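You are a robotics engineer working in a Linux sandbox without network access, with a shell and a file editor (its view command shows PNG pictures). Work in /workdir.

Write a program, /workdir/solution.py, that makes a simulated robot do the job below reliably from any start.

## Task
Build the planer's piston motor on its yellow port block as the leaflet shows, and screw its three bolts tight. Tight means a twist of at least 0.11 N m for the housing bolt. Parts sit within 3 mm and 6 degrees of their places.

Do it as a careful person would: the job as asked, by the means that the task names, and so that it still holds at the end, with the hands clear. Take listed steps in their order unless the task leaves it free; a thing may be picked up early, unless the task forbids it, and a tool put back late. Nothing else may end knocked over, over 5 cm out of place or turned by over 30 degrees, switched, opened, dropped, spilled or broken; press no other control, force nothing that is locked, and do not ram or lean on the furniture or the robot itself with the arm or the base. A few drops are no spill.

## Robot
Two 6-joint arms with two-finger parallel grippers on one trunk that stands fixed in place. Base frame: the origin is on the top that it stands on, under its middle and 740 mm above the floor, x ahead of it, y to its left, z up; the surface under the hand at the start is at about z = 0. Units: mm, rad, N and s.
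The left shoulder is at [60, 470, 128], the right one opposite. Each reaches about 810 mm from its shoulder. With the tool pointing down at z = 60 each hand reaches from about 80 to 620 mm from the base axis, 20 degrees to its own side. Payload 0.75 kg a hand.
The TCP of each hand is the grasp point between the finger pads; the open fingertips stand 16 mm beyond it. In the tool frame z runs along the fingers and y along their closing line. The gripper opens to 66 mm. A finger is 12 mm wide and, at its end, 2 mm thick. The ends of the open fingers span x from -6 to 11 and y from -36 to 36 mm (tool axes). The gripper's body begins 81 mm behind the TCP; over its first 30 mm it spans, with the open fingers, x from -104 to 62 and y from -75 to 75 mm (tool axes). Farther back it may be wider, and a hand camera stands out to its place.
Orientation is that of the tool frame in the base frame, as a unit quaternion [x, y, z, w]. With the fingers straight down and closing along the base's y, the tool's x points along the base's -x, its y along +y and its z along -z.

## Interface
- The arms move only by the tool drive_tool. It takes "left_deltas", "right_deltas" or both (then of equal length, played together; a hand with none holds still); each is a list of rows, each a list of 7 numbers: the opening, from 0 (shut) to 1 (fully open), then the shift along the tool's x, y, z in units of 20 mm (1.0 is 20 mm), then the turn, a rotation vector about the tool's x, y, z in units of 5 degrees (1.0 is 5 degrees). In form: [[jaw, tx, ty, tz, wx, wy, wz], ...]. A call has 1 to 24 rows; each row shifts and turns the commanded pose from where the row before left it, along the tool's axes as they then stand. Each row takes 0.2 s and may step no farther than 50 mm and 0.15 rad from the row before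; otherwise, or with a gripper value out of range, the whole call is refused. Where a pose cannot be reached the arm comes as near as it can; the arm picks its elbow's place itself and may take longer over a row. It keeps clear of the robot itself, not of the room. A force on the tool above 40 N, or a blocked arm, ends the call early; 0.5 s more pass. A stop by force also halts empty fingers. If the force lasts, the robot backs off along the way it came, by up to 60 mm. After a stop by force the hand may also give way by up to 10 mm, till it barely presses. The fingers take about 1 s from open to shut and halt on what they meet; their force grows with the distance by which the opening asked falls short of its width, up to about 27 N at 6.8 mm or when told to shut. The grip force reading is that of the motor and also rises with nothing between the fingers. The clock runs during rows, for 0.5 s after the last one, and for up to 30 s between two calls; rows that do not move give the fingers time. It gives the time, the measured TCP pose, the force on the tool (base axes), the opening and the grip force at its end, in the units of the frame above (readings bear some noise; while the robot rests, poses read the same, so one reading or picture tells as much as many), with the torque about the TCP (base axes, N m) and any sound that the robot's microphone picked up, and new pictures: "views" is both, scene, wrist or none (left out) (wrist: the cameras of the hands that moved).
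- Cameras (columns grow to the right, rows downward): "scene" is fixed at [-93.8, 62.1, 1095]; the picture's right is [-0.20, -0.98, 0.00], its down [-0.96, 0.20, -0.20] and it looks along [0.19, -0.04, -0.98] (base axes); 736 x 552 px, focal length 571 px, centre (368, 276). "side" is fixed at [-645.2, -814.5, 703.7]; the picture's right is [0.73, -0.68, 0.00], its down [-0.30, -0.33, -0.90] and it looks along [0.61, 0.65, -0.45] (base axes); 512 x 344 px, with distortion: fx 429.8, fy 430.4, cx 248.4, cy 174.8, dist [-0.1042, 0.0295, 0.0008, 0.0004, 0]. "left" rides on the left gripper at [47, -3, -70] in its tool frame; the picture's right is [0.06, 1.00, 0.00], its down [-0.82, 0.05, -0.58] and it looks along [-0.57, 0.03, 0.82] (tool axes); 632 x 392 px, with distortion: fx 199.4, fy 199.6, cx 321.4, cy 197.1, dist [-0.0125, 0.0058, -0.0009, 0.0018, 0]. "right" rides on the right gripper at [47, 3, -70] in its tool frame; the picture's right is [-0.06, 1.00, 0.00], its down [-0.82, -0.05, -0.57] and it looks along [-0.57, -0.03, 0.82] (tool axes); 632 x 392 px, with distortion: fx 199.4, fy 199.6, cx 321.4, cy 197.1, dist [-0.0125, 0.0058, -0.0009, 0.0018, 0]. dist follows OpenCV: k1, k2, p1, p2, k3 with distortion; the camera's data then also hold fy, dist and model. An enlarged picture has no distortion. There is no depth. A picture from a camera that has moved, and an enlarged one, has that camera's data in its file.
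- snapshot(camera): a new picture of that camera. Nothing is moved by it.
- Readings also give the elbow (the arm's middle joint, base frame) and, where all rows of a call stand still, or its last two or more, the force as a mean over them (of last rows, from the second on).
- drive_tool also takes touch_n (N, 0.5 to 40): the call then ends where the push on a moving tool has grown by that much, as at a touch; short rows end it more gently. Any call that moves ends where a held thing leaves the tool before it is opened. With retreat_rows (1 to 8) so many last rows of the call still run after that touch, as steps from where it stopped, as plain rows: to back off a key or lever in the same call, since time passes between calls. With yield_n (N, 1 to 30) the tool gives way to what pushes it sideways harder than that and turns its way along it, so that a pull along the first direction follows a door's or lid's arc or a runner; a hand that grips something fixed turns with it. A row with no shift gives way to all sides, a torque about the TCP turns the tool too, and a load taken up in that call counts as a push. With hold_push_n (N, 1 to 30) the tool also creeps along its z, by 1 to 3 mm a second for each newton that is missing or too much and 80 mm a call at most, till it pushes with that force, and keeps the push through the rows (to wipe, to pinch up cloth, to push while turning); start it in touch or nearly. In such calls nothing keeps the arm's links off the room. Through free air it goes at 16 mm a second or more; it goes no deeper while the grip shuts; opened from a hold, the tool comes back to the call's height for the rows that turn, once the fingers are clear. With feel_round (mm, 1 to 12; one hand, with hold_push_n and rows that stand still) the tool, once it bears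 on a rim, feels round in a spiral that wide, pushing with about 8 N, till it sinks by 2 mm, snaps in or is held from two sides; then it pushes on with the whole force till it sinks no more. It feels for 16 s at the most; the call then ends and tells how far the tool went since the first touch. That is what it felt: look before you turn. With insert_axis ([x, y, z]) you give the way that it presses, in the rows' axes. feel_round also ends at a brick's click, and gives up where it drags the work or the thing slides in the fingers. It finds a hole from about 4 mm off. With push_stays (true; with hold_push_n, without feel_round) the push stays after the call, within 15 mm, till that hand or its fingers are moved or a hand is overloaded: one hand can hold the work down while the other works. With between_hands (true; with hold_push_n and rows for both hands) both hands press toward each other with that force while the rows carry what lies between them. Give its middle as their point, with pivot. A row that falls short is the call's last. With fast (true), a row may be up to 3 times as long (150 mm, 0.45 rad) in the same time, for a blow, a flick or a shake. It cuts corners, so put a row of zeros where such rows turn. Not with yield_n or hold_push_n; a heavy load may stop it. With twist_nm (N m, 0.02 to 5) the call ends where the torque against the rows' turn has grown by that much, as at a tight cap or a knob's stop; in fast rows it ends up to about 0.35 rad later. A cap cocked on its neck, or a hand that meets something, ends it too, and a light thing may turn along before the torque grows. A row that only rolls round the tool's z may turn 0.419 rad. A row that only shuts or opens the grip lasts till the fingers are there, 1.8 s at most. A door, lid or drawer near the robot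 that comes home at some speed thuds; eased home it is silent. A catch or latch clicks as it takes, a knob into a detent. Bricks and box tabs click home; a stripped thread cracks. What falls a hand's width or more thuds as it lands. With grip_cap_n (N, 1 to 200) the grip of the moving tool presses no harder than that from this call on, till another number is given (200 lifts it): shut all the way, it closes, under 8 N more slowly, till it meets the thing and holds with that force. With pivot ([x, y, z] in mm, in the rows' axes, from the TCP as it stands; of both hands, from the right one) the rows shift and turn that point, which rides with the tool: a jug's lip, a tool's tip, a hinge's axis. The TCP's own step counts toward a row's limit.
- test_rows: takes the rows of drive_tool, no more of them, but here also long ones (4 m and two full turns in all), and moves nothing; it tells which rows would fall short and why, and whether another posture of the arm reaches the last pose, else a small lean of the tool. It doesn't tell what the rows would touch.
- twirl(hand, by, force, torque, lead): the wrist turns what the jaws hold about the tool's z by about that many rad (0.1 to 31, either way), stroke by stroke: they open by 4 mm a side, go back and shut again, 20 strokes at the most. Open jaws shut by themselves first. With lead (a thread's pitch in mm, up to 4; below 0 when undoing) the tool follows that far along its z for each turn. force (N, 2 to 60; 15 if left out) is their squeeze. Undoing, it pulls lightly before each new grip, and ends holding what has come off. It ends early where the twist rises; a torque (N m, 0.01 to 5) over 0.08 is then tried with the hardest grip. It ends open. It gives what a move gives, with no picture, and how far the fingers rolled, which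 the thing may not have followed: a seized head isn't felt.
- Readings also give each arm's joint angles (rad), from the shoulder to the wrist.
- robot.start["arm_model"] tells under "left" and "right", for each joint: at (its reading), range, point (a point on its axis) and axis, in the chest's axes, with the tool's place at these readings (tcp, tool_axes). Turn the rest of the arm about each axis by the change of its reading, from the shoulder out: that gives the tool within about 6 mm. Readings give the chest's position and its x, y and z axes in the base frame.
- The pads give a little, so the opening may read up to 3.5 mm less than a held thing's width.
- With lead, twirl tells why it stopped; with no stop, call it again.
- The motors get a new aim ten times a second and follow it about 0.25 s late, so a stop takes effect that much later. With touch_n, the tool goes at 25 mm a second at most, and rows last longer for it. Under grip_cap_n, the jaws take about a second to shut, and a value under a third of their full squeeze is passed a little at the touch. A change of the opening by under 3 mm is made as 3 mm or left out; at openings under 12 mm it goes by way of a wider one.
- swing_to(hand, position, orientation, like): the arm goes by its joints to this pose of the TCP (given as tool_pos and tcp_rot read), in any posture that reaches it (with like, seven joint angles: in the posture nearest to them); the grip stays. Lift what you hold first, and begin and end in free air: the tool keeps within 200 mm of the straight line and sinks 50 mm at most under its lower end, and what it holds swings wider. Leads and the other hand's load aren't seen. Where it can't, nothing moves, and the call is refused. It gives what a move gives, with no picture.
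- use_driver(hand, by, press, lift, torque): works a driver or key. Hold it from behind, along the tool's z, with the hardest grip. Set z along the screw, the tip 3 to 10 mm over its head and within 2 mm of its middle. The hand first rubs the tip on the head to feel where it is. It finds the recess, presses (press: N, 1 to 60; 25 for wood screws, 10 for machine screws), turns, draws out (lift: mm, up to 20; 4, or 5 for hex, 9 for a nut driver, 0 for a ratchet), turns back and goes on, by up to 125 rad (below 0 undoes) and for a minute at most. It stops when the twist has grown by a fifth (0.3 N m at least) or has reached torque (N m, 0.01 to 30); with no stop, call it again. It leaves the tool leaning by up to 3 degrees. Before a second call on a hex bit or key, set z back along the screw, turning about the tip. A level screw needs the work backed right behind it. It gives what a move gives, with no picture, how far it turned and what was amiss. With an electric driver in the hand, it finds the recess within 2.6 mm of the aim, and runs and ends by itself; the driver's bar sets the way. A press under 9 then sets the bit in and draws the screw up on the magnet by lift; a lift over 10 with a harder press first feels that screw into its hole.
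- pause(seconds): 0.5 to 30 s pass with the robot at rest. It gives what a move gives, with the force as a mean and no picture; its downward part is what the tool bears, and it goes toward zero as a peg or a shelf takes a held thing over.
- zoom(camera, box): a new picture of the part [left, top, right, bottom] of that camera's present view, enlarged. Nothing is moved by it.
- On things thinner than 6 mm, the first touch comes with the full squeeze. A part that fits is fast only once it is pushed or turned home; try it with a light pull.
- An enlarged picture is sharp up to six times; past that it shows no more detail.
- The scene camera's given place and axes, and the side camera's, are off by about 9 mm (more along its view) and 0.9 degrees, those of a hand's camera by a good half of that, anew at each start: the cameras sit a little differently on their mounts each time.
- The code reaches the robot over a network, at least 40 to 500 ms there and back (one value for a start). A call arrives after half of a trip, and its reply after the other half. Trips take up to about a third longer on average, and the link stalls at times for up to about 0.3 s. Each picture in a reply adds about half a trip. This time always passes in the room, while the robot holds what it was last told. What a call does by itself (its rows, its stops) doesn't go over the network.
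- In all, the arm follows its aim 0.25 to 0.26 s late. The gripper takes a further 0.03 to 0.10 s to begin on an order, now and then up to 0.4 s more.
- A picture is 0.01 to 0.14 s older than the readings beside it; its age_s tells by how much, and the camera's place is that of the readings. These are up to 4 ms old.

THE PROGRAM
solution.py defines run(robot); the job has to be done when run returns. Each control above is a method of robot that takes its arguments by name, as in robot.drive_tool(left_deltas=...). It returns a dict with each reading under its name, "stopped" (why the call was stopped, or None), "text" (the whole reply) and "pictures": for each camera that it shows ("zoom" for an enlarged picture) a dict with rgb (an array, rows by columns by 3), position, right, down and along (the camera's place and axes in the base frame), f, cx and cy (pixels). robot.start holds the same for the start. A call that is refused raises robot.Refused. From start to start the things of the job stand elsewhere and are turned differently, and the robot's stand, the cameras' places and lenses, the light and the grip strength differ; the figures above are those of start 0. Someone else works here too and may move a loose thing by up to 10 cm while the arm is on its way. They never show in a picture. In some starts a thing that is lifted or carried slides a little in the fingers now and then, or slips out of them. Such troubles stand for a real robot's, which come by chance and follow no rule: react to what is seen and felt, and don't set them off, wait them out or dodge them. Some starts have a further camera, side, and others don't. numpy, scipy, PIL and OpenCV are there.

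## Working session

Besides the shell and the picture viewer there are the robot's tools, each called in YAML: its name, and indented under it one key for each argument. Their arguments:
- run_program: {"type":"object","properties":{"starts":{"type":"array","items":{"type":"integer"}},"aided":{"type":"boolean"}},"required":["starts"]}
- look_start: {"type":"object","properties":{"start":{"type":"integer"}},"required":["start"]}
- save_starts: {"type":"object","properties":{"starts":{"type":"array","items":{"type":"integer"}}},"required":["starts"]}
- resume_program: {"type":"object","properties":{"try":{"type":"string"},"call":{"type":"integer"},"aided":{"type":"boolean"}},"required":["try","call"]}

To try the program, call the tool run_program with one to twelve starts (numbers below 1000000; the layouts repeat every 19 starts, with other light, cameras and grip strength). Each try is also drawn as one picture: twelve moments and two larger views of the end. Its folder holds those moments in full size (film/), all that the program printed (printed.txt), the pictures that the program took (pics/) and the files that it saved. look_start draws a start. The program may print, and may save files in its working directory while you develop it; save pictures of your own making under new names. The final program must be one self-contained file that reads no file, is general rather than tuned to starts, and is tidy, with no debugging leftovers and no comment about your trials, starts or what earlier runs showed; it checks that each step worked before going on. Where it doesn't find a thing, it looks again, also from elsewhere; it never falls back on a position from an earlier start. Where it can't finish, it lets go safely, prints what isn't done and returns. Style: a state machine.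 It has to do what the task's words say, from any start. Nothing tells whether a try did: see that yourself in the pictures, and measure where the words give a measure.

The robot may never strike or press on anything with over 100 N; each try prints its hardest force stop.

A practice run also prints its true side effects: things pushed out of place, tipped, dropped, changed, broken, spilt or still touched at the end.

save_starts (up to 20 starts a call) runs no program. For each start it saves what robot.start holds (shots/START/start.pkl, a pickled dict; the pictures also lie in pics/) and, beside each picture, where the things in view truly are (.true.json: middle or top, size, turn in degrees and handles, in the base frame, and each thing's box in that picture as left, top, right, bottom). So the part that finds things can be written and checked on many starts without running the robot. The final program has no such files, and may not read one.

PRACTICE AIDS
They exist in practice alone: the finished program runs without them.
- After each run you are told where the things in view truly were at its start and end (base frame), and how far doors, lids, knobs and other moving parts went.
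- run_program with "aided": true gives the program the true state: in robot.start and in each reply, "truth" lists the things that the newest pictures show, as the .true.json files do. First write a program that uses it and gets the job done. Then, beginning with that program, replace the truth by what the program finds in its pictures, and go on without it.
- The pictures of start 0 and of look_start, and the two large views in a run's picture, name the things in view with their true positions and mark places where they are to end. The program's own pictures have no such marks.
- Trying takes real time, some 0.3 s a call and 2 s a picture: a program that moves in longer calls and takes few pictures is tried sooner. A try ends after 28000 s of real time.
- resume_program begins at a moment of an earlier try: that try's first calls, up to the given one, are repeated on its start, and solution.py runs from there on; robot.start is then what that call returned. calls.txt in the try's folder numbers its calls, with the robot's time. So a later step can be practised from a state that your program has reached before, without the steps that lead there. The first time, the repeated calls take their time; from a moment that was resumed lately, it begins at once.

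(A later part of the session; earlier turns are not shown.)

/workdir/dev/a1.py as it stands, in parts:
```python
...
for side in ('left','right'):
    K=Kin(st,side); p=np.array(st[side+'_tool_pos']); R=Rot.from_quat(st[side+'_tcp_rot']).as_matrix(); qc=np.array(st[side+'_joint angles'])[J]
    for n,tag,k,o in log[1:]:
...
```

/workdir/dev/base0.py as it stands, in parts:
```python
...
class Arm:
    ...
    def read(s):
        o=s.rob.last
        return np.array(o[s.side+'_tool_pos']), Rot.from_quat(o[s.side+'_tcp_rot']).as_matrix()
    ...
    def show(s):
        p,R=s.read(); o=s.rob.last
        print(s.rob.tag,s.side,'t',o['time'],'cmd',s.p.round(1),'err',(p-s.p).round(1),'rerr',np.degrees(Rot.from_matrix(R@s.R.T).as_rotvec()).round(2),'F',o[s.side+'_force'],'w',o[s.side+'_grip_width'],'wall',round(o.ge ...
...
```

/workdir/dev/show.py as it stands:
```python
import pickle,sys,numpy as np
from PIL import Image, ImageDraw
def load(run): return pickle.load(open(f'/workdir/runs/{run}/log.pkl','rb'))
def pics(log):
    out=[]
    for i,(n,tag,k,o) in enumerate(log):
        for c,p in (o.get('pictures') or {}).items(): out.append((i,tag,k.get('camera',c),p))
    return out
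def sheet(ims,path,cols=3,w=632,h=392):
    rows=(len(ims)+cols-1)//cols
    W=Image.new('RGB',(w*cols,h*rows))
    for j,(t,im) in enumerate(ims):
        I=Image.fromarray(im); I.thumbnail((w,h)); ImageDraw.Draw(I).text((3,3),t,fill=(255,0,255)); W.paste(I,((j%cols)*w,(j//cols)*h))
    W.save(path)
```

View /tmp/a.png

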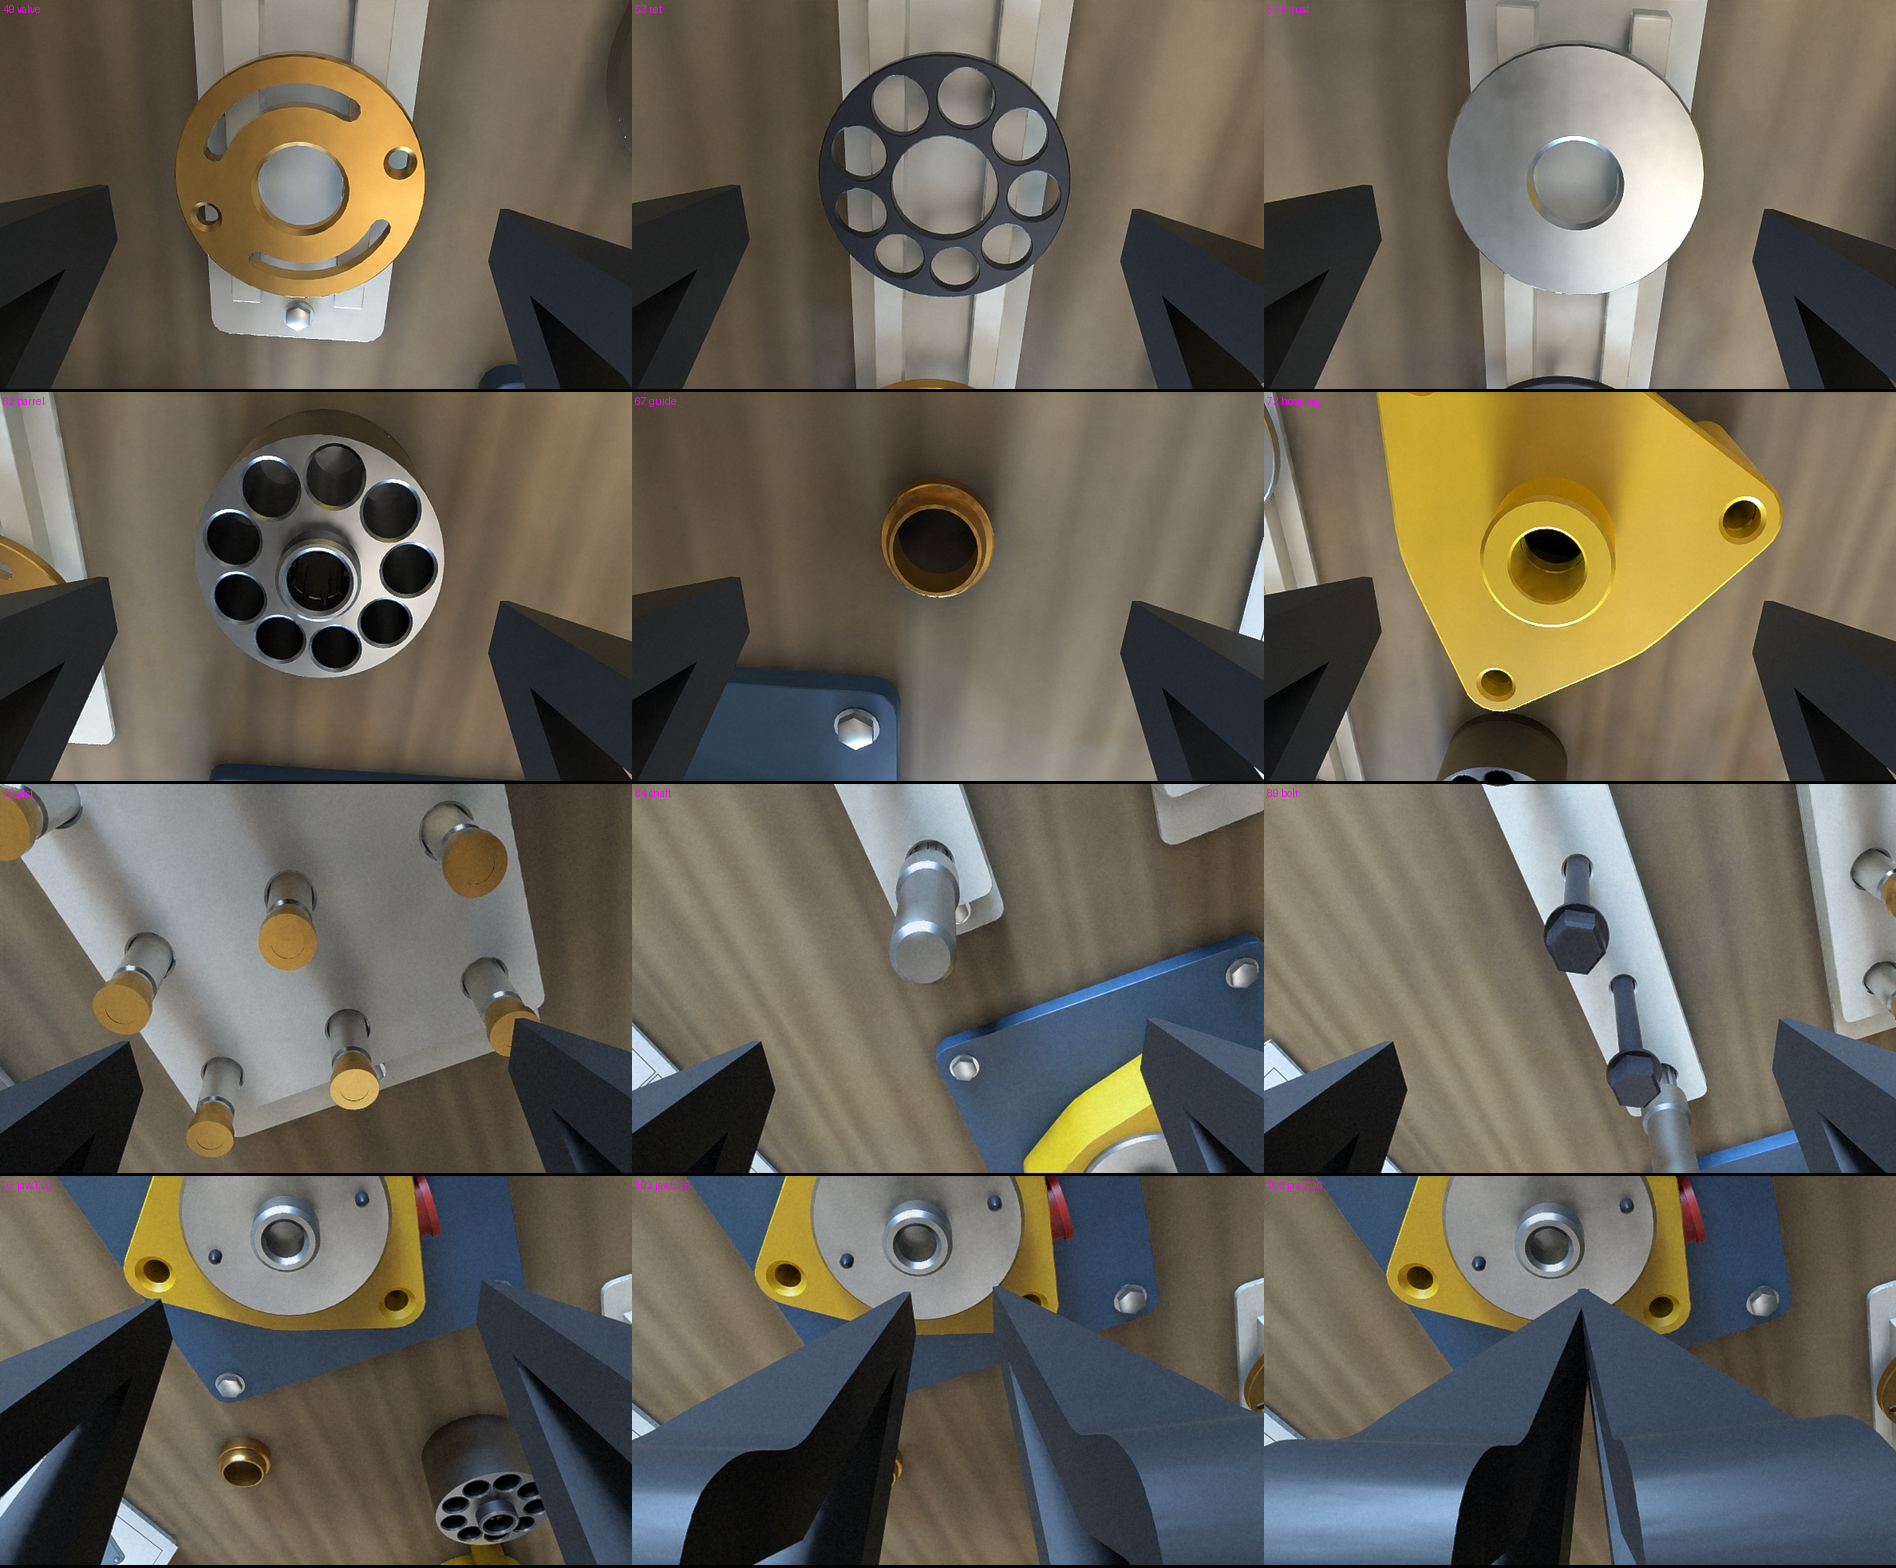

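```bash
cd /workdir/dev
cat > a2.py <<'EOF'
import numpy as np, json, cv2
from scipy.optimize import least_squares
from scipy.spatial.transform import Rotation as Rot
np.set_printoptions(linewidth=200,suppress=True,precision=1)
c=json.load(open('../start0/pics/000_scene.json')); R0=Rot.from_matrix(np.array([c['right'],c['down'],c['along']]).T).as_matrix(); p0=np.array(c['position'])
Z={7:(3319.7,-311.8,441.6),6:(3504.1,-318.9,864.8),9:(2628.1,864.8,108.1),8:(3003.5,1093.5,425.8),5:(3003.5,357.5,583.5)}
obs=[]
uv=[(225,156),(364,130),(503,102),(258,292),(398,265),(538,238),(291,431),(433,403),(574,376)]
for i,(u,v) in enumerate(uv): obs.append((7,u,v,(151-46*(i//3),-169-46*(i%3),53)))
obs+=[(6,196,188,(250,-166,111)),(9,567,225,(75,145,18)),(9,349,268,(75,235,17)),(9,128,311,(75,325,18)),(8,151,257,(210,320,98)),(8,601,291,(175,179,48))]
def cam(x): return Rot.from_rotvec(x[:3]).as_matrix()@R0,p0+x[3:]
def res(x):
    R,p=cam(x); r=[]
    for z,u,v,P in obs:
        f,cx,cy=Z[z]; q=R.T@(np.array(P)-p); r+=[f*q[0]/q[2]+cx-u,f*q[1]/q[2]+cy-v]
    return np.r_[r,x[3:]/8,x[:3]/0.012]
s=least_squares(res,np.zeros(6),x_scale=[.01]*3+[5]*3); print(np.degrees(s.x[:3]),s.x[3:],s.fun)
R,p=cam(s.x); np.savez('scene0.npz',R=R,p=p)
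def back(z,u,v,h):
    f,cx,cy=Z[z]; d=R@np.array([(u-cx)/f,(v-cy)/f,1]); return p+d*(h-p[2])/d[2]
for n,z,pts,hs in [('washers',5,[(116,166),(501,93),(572,415),(179,491)],[10]),('holes',5,[(317,139),(467,302),(243,346),(343,251),(343,259),(330,196),(356,323)],[35,45]),
  ('bolts',6,[(342,171),(492,143),(645,114)],[105,115]),('standholes',6,[(157,285),(300,254),(442,229),(585,202)],[25,35]),('trayholes',7,[(208,184),(376,290),(546,398)],[15,20]),
  ('hous',8,[(125,146),(303,292),(72,375)],[80,85])]:
    for h in hs: print(n,h,[tuple(back(z,u,v,h)[:2].round(1).tolist()) for u,v in pts])
# orthophoto of the block
from PIL import Image
im=np.array(Image.open('../runs/001_start0/z5.png'))
def ortho(im,z,c,h,half,s):
    f,cx,cy=Z[z]; n=int(2*half*s); g=(np.arange(n)+.5)/s-half
    X,Y=np.meshgrid(c[0]+g,c[1]-g); q=(np.stack([X,Y,0*X+h],-1)-p)@R
    o=cv2.remap(im,(f*q[...,0]/q[...,2]+cx-.5).astype('f4'),(f*q[...,1]/q[...,2]+cy-.5).astype('f4'),cv2.INTER_CUBIC)
    for k in range(-half,half+1,10):
        a=int((k+half)*s); o[a:a+1,::4]=(0,255,0); o[::4,a:a+1]=(0,255,0)
    return o
Image.fromarray(ortho(im,5,(205,0),38,90,5)).save('/tmp/a.png')
EOF
python3 a2.py
```

```text
[0.1 2.2 0.1] [26.9 -4.8 -7.5] [  0.2  -1.1   0.8  -2.7   1.   -2.2  -0.5   0.9   0.   -0.1   0.1  -1.   -0.7   1.7  -1.3   1.3  -1.4   0.   -1.1   3.4   2.3   2.    3.5   2.8   5.3   3.4  -5.4 -11.   -0.5   3.6   3.4  -0.6  -0.9
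   0.1   3.3   0.1]
washers 10 [(272.2, 73.2), (271.6, -72.9), (146.3, -73.1), (147.0, 73.5)]
holes 35 [(259.9, -0.7), (189.6, -41.7), (189.5, 40.6), (216.9, -1.6), (214.0, -1.0), (238.0, -1.1), (189.8, -0.9)]
holes 45 [(256.8, -0.1), (187.1, -40.7), (187.1, 40.7), (214.2, -1.1), (211.4, -0.5), (235.1, -0.5), (187.4, -0.4)]
bolts 105 [(249.6, -211.2), (249.3, -256.4), (249.1, -302.8)]
bolts 115 [(246.3, -208.4), (246.0, -253.2), (245.9, -299.1)]
standholes 25 [(250.2, -167.1), (251.2, -213.7), (250.4, -259.7), (250.1, -306.3)]
standholes 35 [(247.2, -165.0), (248.2, -211.2), (247.4, -256.7), (247.1, -302.9)]
trayholes 15 [(150.5, -169.5), (104.5, -215.9), (58.2, -262.3)]
trayholes 20 [(149.4, -168.4), (103.7, -214.6), (57.7, -260.9)]
hous 80 [(251.3, 326.4), (188.5, 274.6), (175.6, 356.0)]
hous 85 [(249.7, 325.1), (187.3, 273.5), (174.4, 354.5)]
```

View /tmp/a.png

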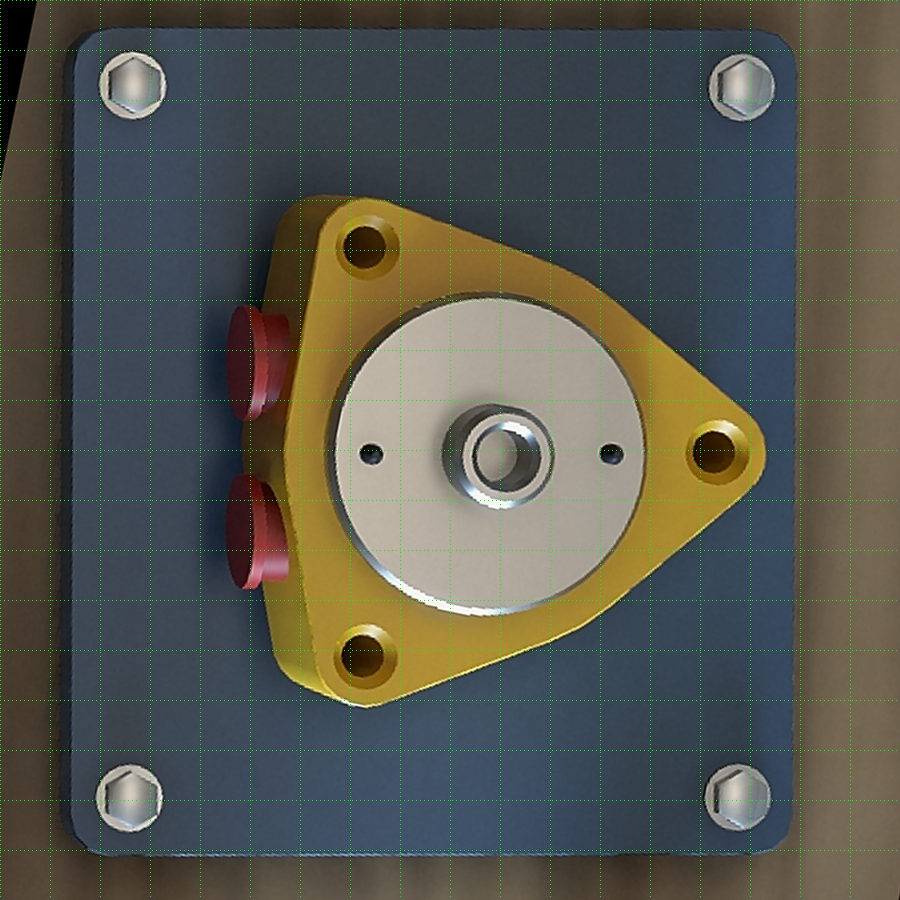

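```bash
mkdir -p /workdir/src; cd /workdir/src; cat > 00_head.py <<'EOF'
"""Builds the piston motor on its port block and tightens the three housing bolts.

Every part is found and followed by fitting a model of its edges to the pictures. The hands are
steered joint by joint, with the joints' friction allowed for, until the held part is seen to stand
over its place. Units: mm, rad and N; poses are 4 x 4 matrices.
"""
import cv2
import numpy as np
from scipy.spatial.transform import Rotation

DEG = np.pi / 180
UP = np.array([0.0, 0.0, 1.0])


# ---------------------------------------------------------------------------------------- poses

def pose(position=(0, 0, 0), rotation=None):
    T = np.eye(4)
    T[:3, 3] = position
    if rotation is not None:
        T[:3, :3] = rotation
    return T


def rot(vector):
    return cv2.Rodrigues(np.asarray(vector, float))[0]


def rotvec(R):
    return Rotation.from_matrix(R).as_rotvec()


def upright(x=0.0, y=0.0, z=0.0, yaw=0.0):
    return pose((x, y, z), rot(UP * yaw))


def inv(T):
    return pose(-T[:3, :3].T @ T[:3, 3], T[:3, :3].T)


def apply(T, points):
    return np.asarray(points, float) @ T[:3, :3].T + T[:3, 3]


def moved(T, twist):
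    """T shifted by twist[:3] and turned about its own origin by twist[3:], both in outer axes."""
    return pose(T[:3, 3] + twist[:3], rot(twist[3:]) @ T[:3, :3])


def twist_between(A, B):
    """The twist that takes pose A to pose B."""
    return np.r_[B[:3, 3] - A[:3, 3], rotvec(B[:3, :3] @ A[:3, :3].T)]


def yaw_of(T):
    return np.arctan2(T[1, 0] - T[0, 1], T[0, 0] + T[1, 1])


def tilt_of(T):
    return np.arccos(np.clip(T[2, 2], -1, 1))


def wrap(angle, period=2 * np.pi):
    return (angle + period / 2) % period - period / 2


def ring(radius, count, phase=0.0):
    angles = phase + 2 * np.pi * np.arange(count) / count
    return np.c_[radius * np.cos(angles), radius * np.sin(angles)]


EOF
cat > 10_shapes.py <<'EOF'
# --------------------------------------------------------------------------------------- shapes

def outline(discs, grow, spacing=1.0):
    """Evenly spaced points and outward normals on the convex hull of discs (x, y, radius)."""
    normals = ring(1.0, 720, 0.001)
    owner = np.argmax(normals @ discs[:, :2].T + discs[:, 2], axis=1)
    rim = discs[owner, :2] + normals * (discs[owner, 2:] + grow)
    rim, normals = np.r_[rim, rim[:1]], np.r_[normals, normals[:1]]
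    along = np.r_[0, np.cumsum(np.linalg.norm(np.diff(rim, axis=0), axis=1))]
    count = max(12, int(along[-1] / spacing))
    stations = (np.arange(count) + 0.5) * along[-1] / count
    both = np.array([np.interp(stations, along, column) for column in np.c_[rim, normals].T]).T
    return both[:, :2], both[:, 2:]


def radii_between(profile, z0, z1):
    """The radii of a profile [(radius, z), ...] at the two ends of a slab, or None outside it."""
    for (ra, za), (rb, zb) in zip(profile, profile[1:]):
        if za <= z0 and z1 <= zb and zb > za:
            return [ra + (rb - ra) * (z - za) / (zb - za) for z in (z0, z1)]
    return None


class Solid:
    """An upright solid with round holes.

    Its cross-section is the convex hull of `discs`, grown by the radius that `profile` gives for
    each height. `holes` is a list of (centres, profile). Profiles run from the bottom up; a third
    entry False in a profile's point marks an edge that is too faint to be looked for.
    """

    def __init__(self, profile, holes=(), discs=((0, 0, 0),), spacing=1.0):
        self.discs = np.array(discs, float)
        self.profile = [point[:2] for point in profile]
        self.rims = [(self.discs, point[0], point[1], 1) for point in profile if point[2:] != (False,)]
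        bores = []
        for centres, bore in holes:
            centres = np.array(centres, float).reshape(-1, 2)
            bores.append((centres, [point[:2] for point in bore]))
            self.rims += [(np.array([[x, y, 0]]), point[0], point[1], -1)
                          for point in bore if point[2:] != (False,) for x, y in centres]
        self.spacing = spacing
        self.faces = ring(1.0, 48)
        self.support = (self.faces @ self.discs[:, :2].T + self.discs[:, 2]).max(axis=1)
        levels = sorted({z for _, z in self.profile} | {z for _, bore in bores for _, z in bore})
        self.slabs = []
        for z0, z1 in zip(levels, levels[1:]):
            outer = radii_between(self.profile, z0, z1)
            inner = [(centres, radii_between(bore, z0, z1)) for centres, bore in bores]
            if outer is not None:
                self.slabs.append((z0, z1, outer, [hole for hole in inner if hole[1] is not None]))

    def edges(self):
        """Points on the solid's rims, with the rims' directions there."""
        points, tangents = [np.zeros((0, 3))], [np.zeros((0, 3))]
        for discs, grow, z, _ in self.rims:
            rim, normals = outline(discs, grow, self.spacing)
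            points.append(np.c_[rim, np.full(len(rim), z)])
            tangents.append(np.c_[-normals[:, 1], normals[:, 0], np.zeros(len(rim))])
        return np.vstack(points), np.vstack(tangents)

    def limbs(self, eye):
        """Points on the lines where a round solid's sides turn away from the eye."""
        points, tangents = [np.zeros((0, 3))], [np.zeros((0, 3))]
        centre = self.discs[0, :2]
        offset = eye[:2] - centre
        reach, bearing = np.hypot(*offset), np.arctan2(offset[1], offset[0])
        for (ra, za), (rb, zb) in zip(self.profile, self.profile[1:]):
            if len(self.discs) == 1 and ra == rb and zb - za > 2.5 and reach > 1.2 * ra:
                heights = np.arange(za + 0.5, zb - 0.4, self.spacing)
                for angle in bearing + np.arccos(ra / reach) * np.array([-1, 1]):
                    points.append(np.c_[np.tile(centre + ring(ra, 1, angle)[0], (len(heights), 1)), heights])
                    tangents.append(np.tile(UP, (len(heights), 1)))
        return np.vstack(points), np.vstack(tangents)

    def hides(self, points, eye, slack):
        """Which points the solid hides from the eye; it counts as thinner all round by `slack`."""
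        hidden = np.zeros(len(points), bool)
        rays = eye - points
        rise = np.where(np.abs(rays[:, 2]) < 1e-6, 1e-6, rays[:, 2])
        for z0, z1, outer, holes in self.slabs:
            t = np.clip((np.array([[z0 + 0.02], [z1 - 0.02]]) - points[:, 2]) / rise, 0, 1)
            index = np.flatnonzero((t[0] != t[1]) & ~hidden)
            ends = points[index] + t[:, index, None] * rays[index]
            share = (ends[..., 2] - z0) / (z1 - z0)
            crossed = self._crosses(ends[..., :2], outer[0] + (outer[1] - outer[0]) * share - slack)
            for centres, (ra, rb) in holes:
                gaps = np.linalg.norm(ends[:, :, None, :2] - centres, axis=3)
                crossed &= ~(gaps < (ra + (rb - ra) * share + slack)[..., None]).all(axis=0).any(axis=1)
            hidden[index[crossed]] = True
        return hidden

    def _crosses(self, ends, radii):
        if len(self.discs) == 1:
            a, step = ends[0] - self.discs[0, :2], ends[1] - ends[0]
            s = np.clip(-(a * step).sum(axis=1) / ((step ** 2).sum(axis=1) + 1e-9), 0, 1)
            return np.any([np.linalg.norm(a + u[:, None] * step, axis=1) < radii[0] + u * (radii[1] - radii[0])
                           for u in (s, 0 * s, 0 * s + 1)], axis=0)
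        a, b = ends @ self.faces.T - self.support - radii[..., None]
        s = a / np.where(a == b, 1e-9, a - b)
        enter = np.where(a > 0, np.where(b > 0, 2, s), 0).max(axis=1)
        leave = np.where((b > 0) & (a <= 0), s, 1).min(axis=1)
        return enter < leave


class Shape:
    """A rigid thing made of solids. It looks the same after a turn by `period` about its z."""

    def __init__(self, name, solids, period=0.0):
        self.name, self.solids, self.period = name, solids, period
        self.points, self.tangents = map(np.vstack, zip(*[solid.edges() for solid in solids]))
        self.height = max(solid.profile[-1][1] for solid in solids)
        self.radius = np.hypot(*self.points[:, :2].T).max()

    def contours(self, eye):
        parts = [(self.points, self.tangents)] + [solid.limbs(eye) for solid in self.solids]
        return map(np.vstack, zip(*parts))

    def hides(self, points, eye, slack):
        return np.any([solid.hides(points, eye, slack) for solid in self.solids], axis=0)


EOF
cat > 20_vision.py <<'EOF'
# --------------------------------------------------------------------------------------- vision

class View:
    """A picture without distortion. `mask` marks the pixels that the fingers cover."""

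    def __init__(self, picture):
        self.rgb = picture["rgb"]
        self.f = picture["f"]
        self.centre = np.array([picture["cx"], picture["cy"]]) - 0.5
        axes = np.array([picture["right"], picture["down"], picture["along"]], float).T
        self.given = pose(picture["position"], Rotation.from_matrix(axes).as_matrix())
        self.image = cv2.GaussianBlur(32 * np.sqrt(self.rgb.astype(np.float32) + 16), (0, 0), 0.8)
        self.mask = np.zeros(self.rgb.shape[:2], np.uint8)

    def project(self, points):
        """Pixels of points given in the camera's frame."""
        return self.f * points[..., :2] / np.maximum(points[..., 2:], 1.0) + self.centre

    def shows(self, pixels, border=3):
        height, width = self.mask.shape
        u, v = np.round(pixels).astype(int).T
        inside = (u >= border) & (u < width - border) & (v >= border) & (v < height - border)
        inside[inside] = self.mask[v[inside], u[inside]] == 0
        return inside

    def sample(self, image, pixels):
        u, v = (np.ascontiguousarray(pixels[..., i], np.float32) for i in (0, 1))
        return cv2.remap(image, u, v, cv2.INTER_LINEAR, borderMode=cv2.BORDER_REPLICATE)

    def normals(self, points, tangents):
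        """Pixels of edge points, and the edges' normals in the picture."""
        pixels = self.project(points)
        step = self.project(points + 0.01 * tangents) - pixels
        step /= np.linalg.norm(step, axis=1, keepdims=True) + 1e-12
        return pixels, np.c_[step[:, 1], -step[:, 0]]

    def crossings(self, pixels, normals, reach):
        """Offsets and strengths (0 to 1) of the picture's edges that cross the given normals."""
        offsets = np.arange(-reach - 2, reach + 3, dtype=float)
        along = np.c_[-normals[:, 1], normals[:, 0]]
        line = pixels[:, None] + offsets[:, None] * normals[:, None]
        left, middle, right = (self.sample(self.image, line + k * along[:, None]) for k in (-1.2, 0, 1.2))
        smooth = (left + middle + right) / 3
        slope = np.linalg.norm(smooth[:, 2:] - smooth[:, :-2], axis=2) / 2
        askew = np.linalg.norm(right - left, axis=2)[:, 2:-2] / 2.4
        before, here, after = slope[:, :-2], slope[:, 1:-1], slope[:, 2:]
        peak = (here > before) & (here >= after)
        shift = np.where(peak, 0.5 * (before - after) / np.minimum(before - 2 * here + after, -1e-6), 0)
        clear = np.maximum(here - 1.5 * askew, 0)
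        return offsets[2:-2] + shift, np.where(peak, clear ** 2 / (clear ** 2 + 12.0 ** 2), 0)


def visible_edges(view, things, others=()):
    """The edge points of `things` that the view shows, with their directions, in the camera's frame.

    `things` and `others`, which only hide, are lists of (shape, pose in the camera's frame).
    """
    points, tangents, owners = [], [], []
    for number, (shape, T) in enumerate(things):
        p, t = shape.contours(inv(T)[:3, 3])
        points.append(apply(T, p))
        tangents.append(t @ T[:3, :3].T)
        owners.append(np.full(len(p), number))
    points, tangents, owners = np.vstack(points), np.vstack(tangents), np.concatenate(owners)
    keep = np.flatnonzero((points[:, 2] > 10) & view.shows(view.project(points)))
    for group, slack in ((others, -1.0), (things, 0.12)):
        for shape, T in group:
            back = inv(T)
            keep = keep[~shape.hides(apply(back, points[keep]), back[:3, 3], slack)]
    return points[keep], tangents[keep], owners[keep]


class Fit:
    """A pose in the camera's frame, how well the picture bears it out, and what it tells of it."""

    def __init__(self, T, support=0.0, count=0, information=np.zeros((6, 6))):
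        self.T, self.support, self.count, self.information = T, support, count, information


def pixel_jacobian(view, points, normals, origin):
    """How edge points move along their normals under a twist about `origin`."""
    scale = view.f / points[:, 2:]
    pull = scale * np.c_[normals, -(normals * points[:, :2]).sum(axis=1) / points[:, 2]]
    return np.c_[pull, np.cross(points - origin, pull)]


def fit_edges(view, things, T, spread, others=(), blur=3.0):
    """Refines the pose T, in the camera's frame, of a rigid group of (shape, pose in the group).

    `spread` is how far T may be off along and about its own axes (or their 6 x 6 covariance), and
    `blur` how many pixels its edges may be off.
    """
    spread = np.asarray(spread, float)
    axes = np.kron(np.eye(2), T[:3, :3])
    stiffness = axes @ np.linalg.inv(np.diag(spread ** 2) if spread.ndim == 1 else spread) @ axes.T
    prior, result = T, Fit(T)
    for stage, sigma in enumerate([s for s in (12, 8, 5, 3, 2, 1.4) if s <= blur] + [1.0, 0.8]):
        if stage % 2 == 0:
            points, tangents, _ = visible_edges(view, [(shape, T @ place) for shape, place in things], others)
            if len(points) < 12:
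                return Fit(prior)
            local, local_tangents = apply(inv(T), points), tangents @ T[:3, :3]
        anchors, normals = view.normals(apply(T, local), local_tangents @ T[:3, :3].T)
        offsets, strengths = view.crossings(anchors, normals, int(2.5 * sigma + 2))
        for _ in range(6):
            points = apply(T, local)
            gaps = offsets - ((view.project(points) - anchors) * normals).sum(axis=1)[:, None]
            votes = strengths * np.exp(-0.5 * (gaps / sigma) ** 2)
            total = votes.sum(axis=1)
            pulls = (votes * gaps).sum(axis=1) / (total + 1e-9)
            weights = total / (total + 0.25) / (6 * sigma ** 2)
            J = pixel_jacobian(view, points, normals, T[:3, 3])
            information = J.T @ (J * weights[:, None])
            step = np.linalg.solve(information + stiffness,
                                   J.T @ (weights * pulls) + stiffness @ twist_between(T, prior))
            T = moved(T, step)
        result = Fit(T, votes.max(axis=1).mean(), len(points), information)
    return result


def shift_search(view, things, T, reach, others=()):
    """T turned about the camera so that the group's edges lie best on the picture's, up to `reach` pixels."""
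    points, tangents, _ = visible_edges(view, [(shape, T @ place) for shape, place in things], others)
    if len(points) < 12:
        return T
    pixels, normals = view.normals(points, tangents)
    scale = min(1.0, 24 / reach)
    reach = int(np.ceil(reach * scale))
    field = edge_field(cv2.resize(view.image, None, fx=scale, fy=scale, interpolation=cv2.INTER_AREA))
    field = cv2.copyMakeBorder(field, *[reach + 1] * 4, cv2.BORDER_CONSTANT, value=0)
    u, v = np.round((pixels + 0.5) * scale - 0.5).astype(int).T + 1
    template = np.zeros((np.ptp(v) + 1, np.ptp(u) + 1, 2), np.float32)
    np.add.at(template, (v - v.min(), u - u.min()), doubled(normals))
    window = field[v.min():v.max() + 2 * reach + 1, u.min():u.max() + 2 * reach + 1]
    shift = (np.array(cv2.minMaxLoc(cv2.matchTemplate(window, template, cv2.TM_CCORR))[3]) - reach) / scale
    middle = pixels.mean(axis=0) - view.centre
    a, b = (np.r_[p, view.f] / np.linalg.norm(np.r_[p, view.f]) for p in (middle, middle + shift))
    return pose(rotation=rot(np.cross(a, b))) @ T


def doubled(directions):
    """Directions as vectors at twice their angle, so that opposite ones are alike."""
    x, y = directions[..., 0], directions[..., 1]
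    return np.stack([x * x - y * y, 2 * x * y], axis=-1)


def edge_field(image, soften=1.0):
    """Each pixel's edge direction as a doubled vector, of length near 1 on a clear edge."""
    slopes = np.stack([cv2.Sobel(image, cv2.CV_32F, 1, 0), cv2.Sobel(image, cv2.CV_32F, 0, 1)], axis=-1) / 8
    field = doubled(slopes).sum(axis=2) / ((slopes ** 2).sum(axis=(2, 3)) + 14.0 ** 2)[..., None]
    return cv2.GaussianBlur(field.astype(np.float32), (0, 0), soften)


EOF
cat > ../dev/lib.py <<'EOF'
import glob,sys,pickle
sys.path.insert(0,'/workdir/dev')
for _f in sorted(glob.glob('/workdir/src/[0-8]*.py')): exec(compile(open(_f).read(),_f,'exec'))
from show import load,pics,sheet
from PIL import Image
np.set_printoptions(linewidth=200,suppress=True,precision=2)
def overlay(view,things,others=(),k=2,color=(0,255,0),im=None):
    if im is None: im=cv2.resize(view.rgb,None,fx=k,fy=k,interpolation=cv2.INTER_CUBIC)
    p,t,o=visible_edges(view,things,others)
    for u,v in np.round((view.project(p)+.5)*k-.5).astype(int): im[v,u]=color
    return im
def crop_to(im,view,things,k=2,pad=20):
    p,t,o=visible_edges(view,things); q=(view.project(p)+.5)*k
    a=np.maximum(q.min(0)-pad,0).astype(int); b=(q.max(0)+pad).astype(int)
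    return im[a[1]:b[1],a[0]:b[0]]
EOF
cat > 15_parts.py <<'EOF'
LUGS = ring(47, 3)
BODY = [(x, y, 10) for x, y in LUGS] + [(0, 0, 38)]
WASHERS = [(x, y) for x in (-63, 63) for y in (-73, 73)]
BLOCK = Shape("port block", [
    Solid([(0, 0), (0, 8)], discs=[(x, y, 8) for x in (-67, 67) for y in (-77, 77)], spacing=2),
    *[Solid([(6.7, 8, False), (6.7, 9)], discs=[(x, y, 0)]) for x, y in WASHERS],
    Solid([(0, 8), (0, 42)], [(LUGS, [(4.2, 20, False), (4.2, 39.5), (6.5, 42)])], BODY),
    Solid([(32.5, 42, False), (32.5, 44), (31.5, 45)]),
    Solid([(10, 45), (10, 53), (8, 55)], [((0, 0), [(5, 45), (5, 53.5), (6.5, 55)])]),
    *[Solid([(2, 45), (2, 49, False)], discs=[(x, 0, 0)], spacing=0.7) for x in (-24, 24)],
])
EOF
cd ../dev; cat > a3.py <<'EOF'
from lib import *
import time
log=load('003_start0'); P={i:p for i,t,c,p in pics(log)}
ims=[]
for i in (4,10,41,44,94,9):
    v=View(P[i]); t=time.time()
    T=inv(v.given)@upright(210,0,0); th=[(BLOCK,np.eye(4))]
    T=shift_search(v,th,T,v.f*0.15)
    F=fit_edges(v,th,T,[10,10,10,.1,.1,.1],blur=8)
    W=upright(210,0,0)@inv(F.T); d=twist_between(v.given,W)
    print(i,F.support,F.count,d[:3],d[3:]/DEG,time.time()-t)
    ims.append((str(i),overlay(v,[(BLOCK,F.T)],k=1.5)))
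sheet(ims[1:5],'/tmp/a.png',2,948,584)
EOF
python3 a3.py
```

```text
4 0.5526529901983895 1149 [10.03  5.23  8.07] [-0.41  2.25 -0.96] 0.09745931625366211
10 0.41524848052394386 1530 [8.84 5.89 8.18] [-0.6   2.12 -0.17] 0.11487102508544922
41 0.43164157864699554 1561 [5.28 8.73 9.4 ] [-0.55  1.79 -0.15] 0.12791657447814941
44 0.44799919536221877 1571 [8.23 0.53 6.68] [-0.33  2.38 -0.12] 0.1288928985595703
94 0.45134952292437264 1510 [-7.79 -6.67  6.7 ] [ 2.63  1.68 -0.69] 0.1044459342956543
9 0.5044648725488287 1595 [9.3  6.05 7.94] [-0.64  2.24 -0.16] 0.14439654350280762
```

View /tmp/a.png

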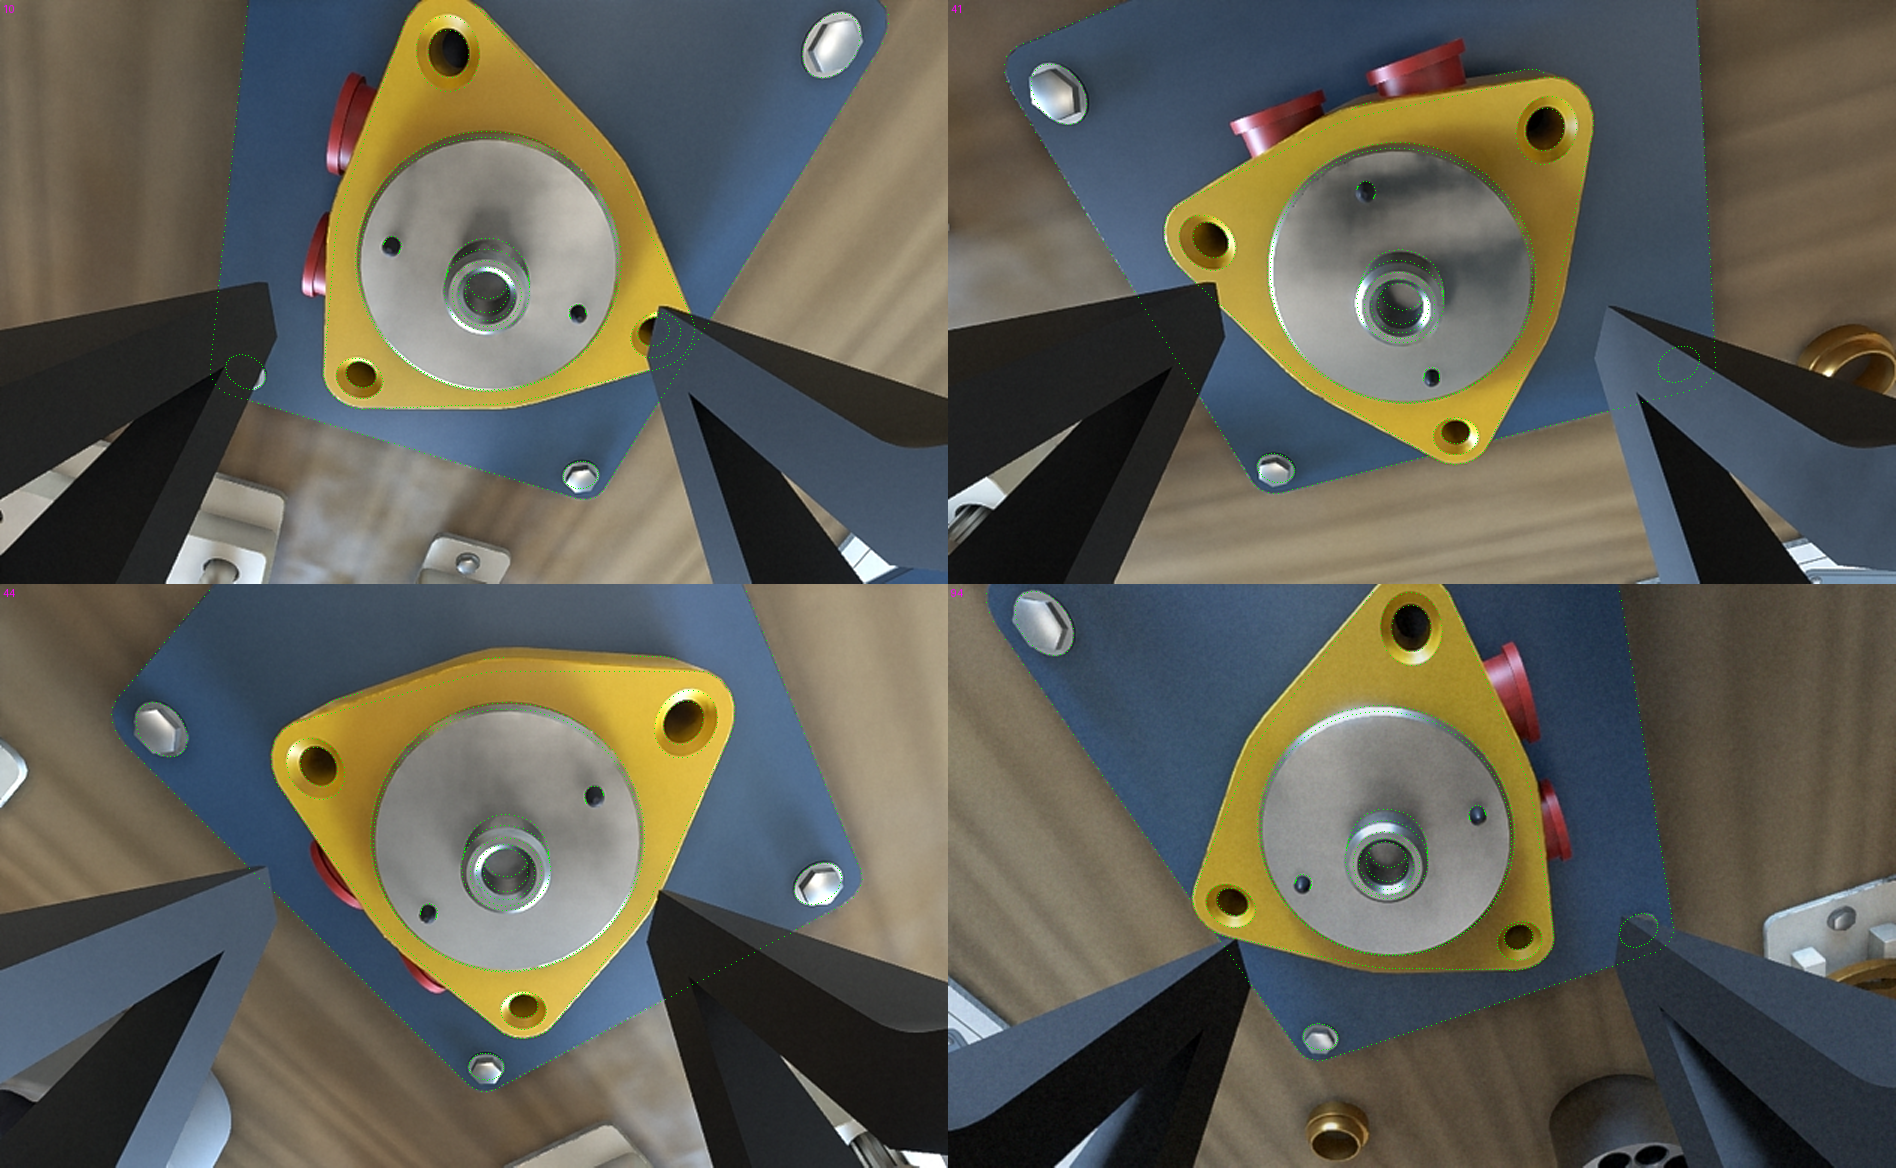

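```bash
cd /workdir/dev; cat > a4.py <<'EOF'
from lib import *
log=load('003_start0'); P={i:p for i,t,c,p in pics(log)}
ims=[]
for i in (96,97,99,100):
    im=(255*(P[i]['rgb']/255.)**0.6).astype('u1'); im=cv2.resize(im,None,fx=1.5,fy=1.5,interpolation=cv2.INTER_CUBIC)
    for u in range(0,632,50): im[::6,int(u*1.5)]=(0,255,0); cv2.putText(im,str(u),(int(u*1.5),20),0,0.4,(255,0,0))
    for v in range(0,389,50): im[int(v*1.5),::6]=(0,255,0); cv2.putText(im,str(v),(0,int(v*1.5)),0,0.4,(255,0,0))
    ims.append(('',im))
sheet(ims,'/tmp/a.png',2,948,584)
for s in range(19):
    st=pickle.load(open(f'../shots/{s}/start.pkl','rb')); o=[]
    for h in ('left','right'):
        p=st['pictures'][h]; v=View(p); X=inv(pose(st[h+'_tool_pos'],Rotation.from_quat(st[h+'_tcp_rot']).as_matrix()))@v.given
        o+=[X[:3,3].round(1),X[:3,2],X[:3,0],p['f'],p['rgb'].shape[:2]]
    print(s,*o)
EOF
python3 a4.py
```

```text
0 [ 47.9  -1.9 -69.3] [-0.57  0.04  0.82] [ 0.06  1.   -0.  ] 199.4 (392, 632) [ 47.3   3.5 -69.4] [-0.57 -0.03  0.82] [-0.06  1.   -0.  ] 199.4 (392, 632)
1 [ 46.6  -2.7 -69.4] [-0.57  0.03  0.82] [0.06 1.   0.  ] 199.4 (392, 632) [ 45.8   2.4 -68.5] [-0.57 -0.03  0.82] [-0.06  1.   -0.  ] 199.4 (392, 632)
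2 [ 47.9  -3.8 -69.3] [-0.57  0.04  0.82] [ 0.06  1.   -0.  ] 199.4 (392, 632) [ 47.8   2.8 -69.5] [-0.57 -0.03  0.82] [-0.06  1.   -0.  ] 199.4 (392, 632)
3 [ 47.3  -2.1 -69.2] [-0.57  0.03  0.82] [0.06 1.   0.  ] 199.4 (392, 632) [ 47.    3.1 -69.7] [-0.57 -0.03  0.82] [-0.06  1.    0.  ] 199.4 (392, 632)
4 [ 47.4  -3.7 -69.3] [-0.57  0.04  0.82] [0.06 1.   0.  ] 199.4 (392, 632) [ 47.6   2.3 -69.9] [-0.57 -0.03  0.82] [-0.06  1.   -0.  ] 199.4 (392, 632)
5 [ 47.4  -1.7 -69.3] [-0.57  0.03  0.82] [0.06 1.   0.  ] 199.4 (392, 632) [ 46.8   2.9 -69.7] [-0.57 -0.03  0.82] [-0.06  1.   -0.  ] 199.4 (392, 632)
6 [ 46.9  -2.  -69.3] [-0.57  0.03  0.82] [ 0.06  1.   -0.  ] 199.4 (392, 632) [ 46.9   3.  -69.5] [-0.58 -0.03  0.82] [-0.06  1.   -0.  ] 199.4 (392, 632)
7 [ 46.1  -2.3 -69. ] [-0.57  0.03  0.82] [0.06 1.   0.  ] 199.4 (392, 632) [ 46.6   2.3 -69.1] [-0.57 -0.04  0.82] [-0.06  1.    0.  ] 199.4 (392, 632)
8 [ 47.4  -3.8 -69.5] [-0.57  0.03  0.82] [0.06 1.   0.  ] 199.4 (392, 632) [ 47.9   2.7 -69.5] [-0.57 -0.03  0.82] [-0.06  1.   -0.  ] 199.4 (392, 632)
9 [ 48.2  -2.9 -69.3] [-0.57  0.03  0.82] [0.06 1.   0.  ] 199.4 (392, 632) [ 47.8   3.4 -69.5] [-0.57 -0.03  0.82] [-0.06  1.    0.  ] 199.4 (392, 632)
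10 [ 46.6  -2.4 -69.4] [-0.57  0.03  0.82] [0.06 1.   0.  ] 199.4 (392, 632) [ 47.1   2.7 -69.6] [-0.57 -0.03  0.82] [-0.06  1.   -0.  ] 199.4 (392, 632)
11 [ 46.8  -2.7 -69.6] [-0.57  0.04  0.82] [ 0.06  1.   -0.  ] 199.4 (392, 632) [ 46.9   2.3 -69.9] [-0.57 -0.03  0.82] [-0.06  1.   -0.  ] 199.4 (392, 632)
12 [ 46.2  -1.7 -69.1] [-0.57  0.03  0.82] [0.06 1.   0.  ] 199.4 (392, 632) [ 46.6   2.5 -69.9] [-0.57 -0.03  0.82] [-0.06  1.   -0.  ] 199.4 (392, 632)
13 [ 46.8  -3.6 -69.5] [-0.57  0.04  0.82] [ 0.06  1.   -0.  ] 199.4 (392, 632) [ 47.6   2.4 -69.5] [-0.58 -0.03  0.82] [-0.06  1.   -0.  ] 199.4 (392, 632)
14 [ 46.3  -2.2 -69.4] [-0.57  0.03  0.82] [ 0.06  1.   -0.  ] 199.4 (392, 632) [ 46.9   2.6 -69.5] [-0.58 -0.03  0.82] [-0.06  1.   -0.  ] 199.4 (392, 632)
15 [ 46.4  -3.  -69.4] [-0.57  0.03  0.82] [ 0.06  1.   -0.  ] 199.4 (392, 632) [ 45.1   2.  -66.9] [-0.57 -0.03  0.82] [-0.06  1.   -0.  ] 199.4 (392, 632)
16 [ 46.9  -1.9 -69. ] [-0.57  0.03  0.82] [0.06 1.   0.  ] 199.4 (392, 632) [ 46.8   3.  -69.4] [-0.57 -0.03  0.82] [-0.06  1.   -0.  ] 199.4 (392, 632)
17 [ 46.8  -3.6 -69.5] [-0.57  0.04  0.82] [ 0.06  1.   -0.  ] 199.4 (392, 632) [ 47.3   2.4 -69.9] [-0.57 -0.03  0.82] [-0.06  1.   -0.  ] 199.4 (392, 632)
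18 [ 47.5  -3.7 -69.6] [-0.57  0.04  0.82] [ 0.06  1.   -0.  ] 199.4 (392, 632) [ 47.7   2.6 -69.4] [-0.58 -0.03  0.82] [-0.06  1.   -0.  ] 199.4 (392, 632)
```

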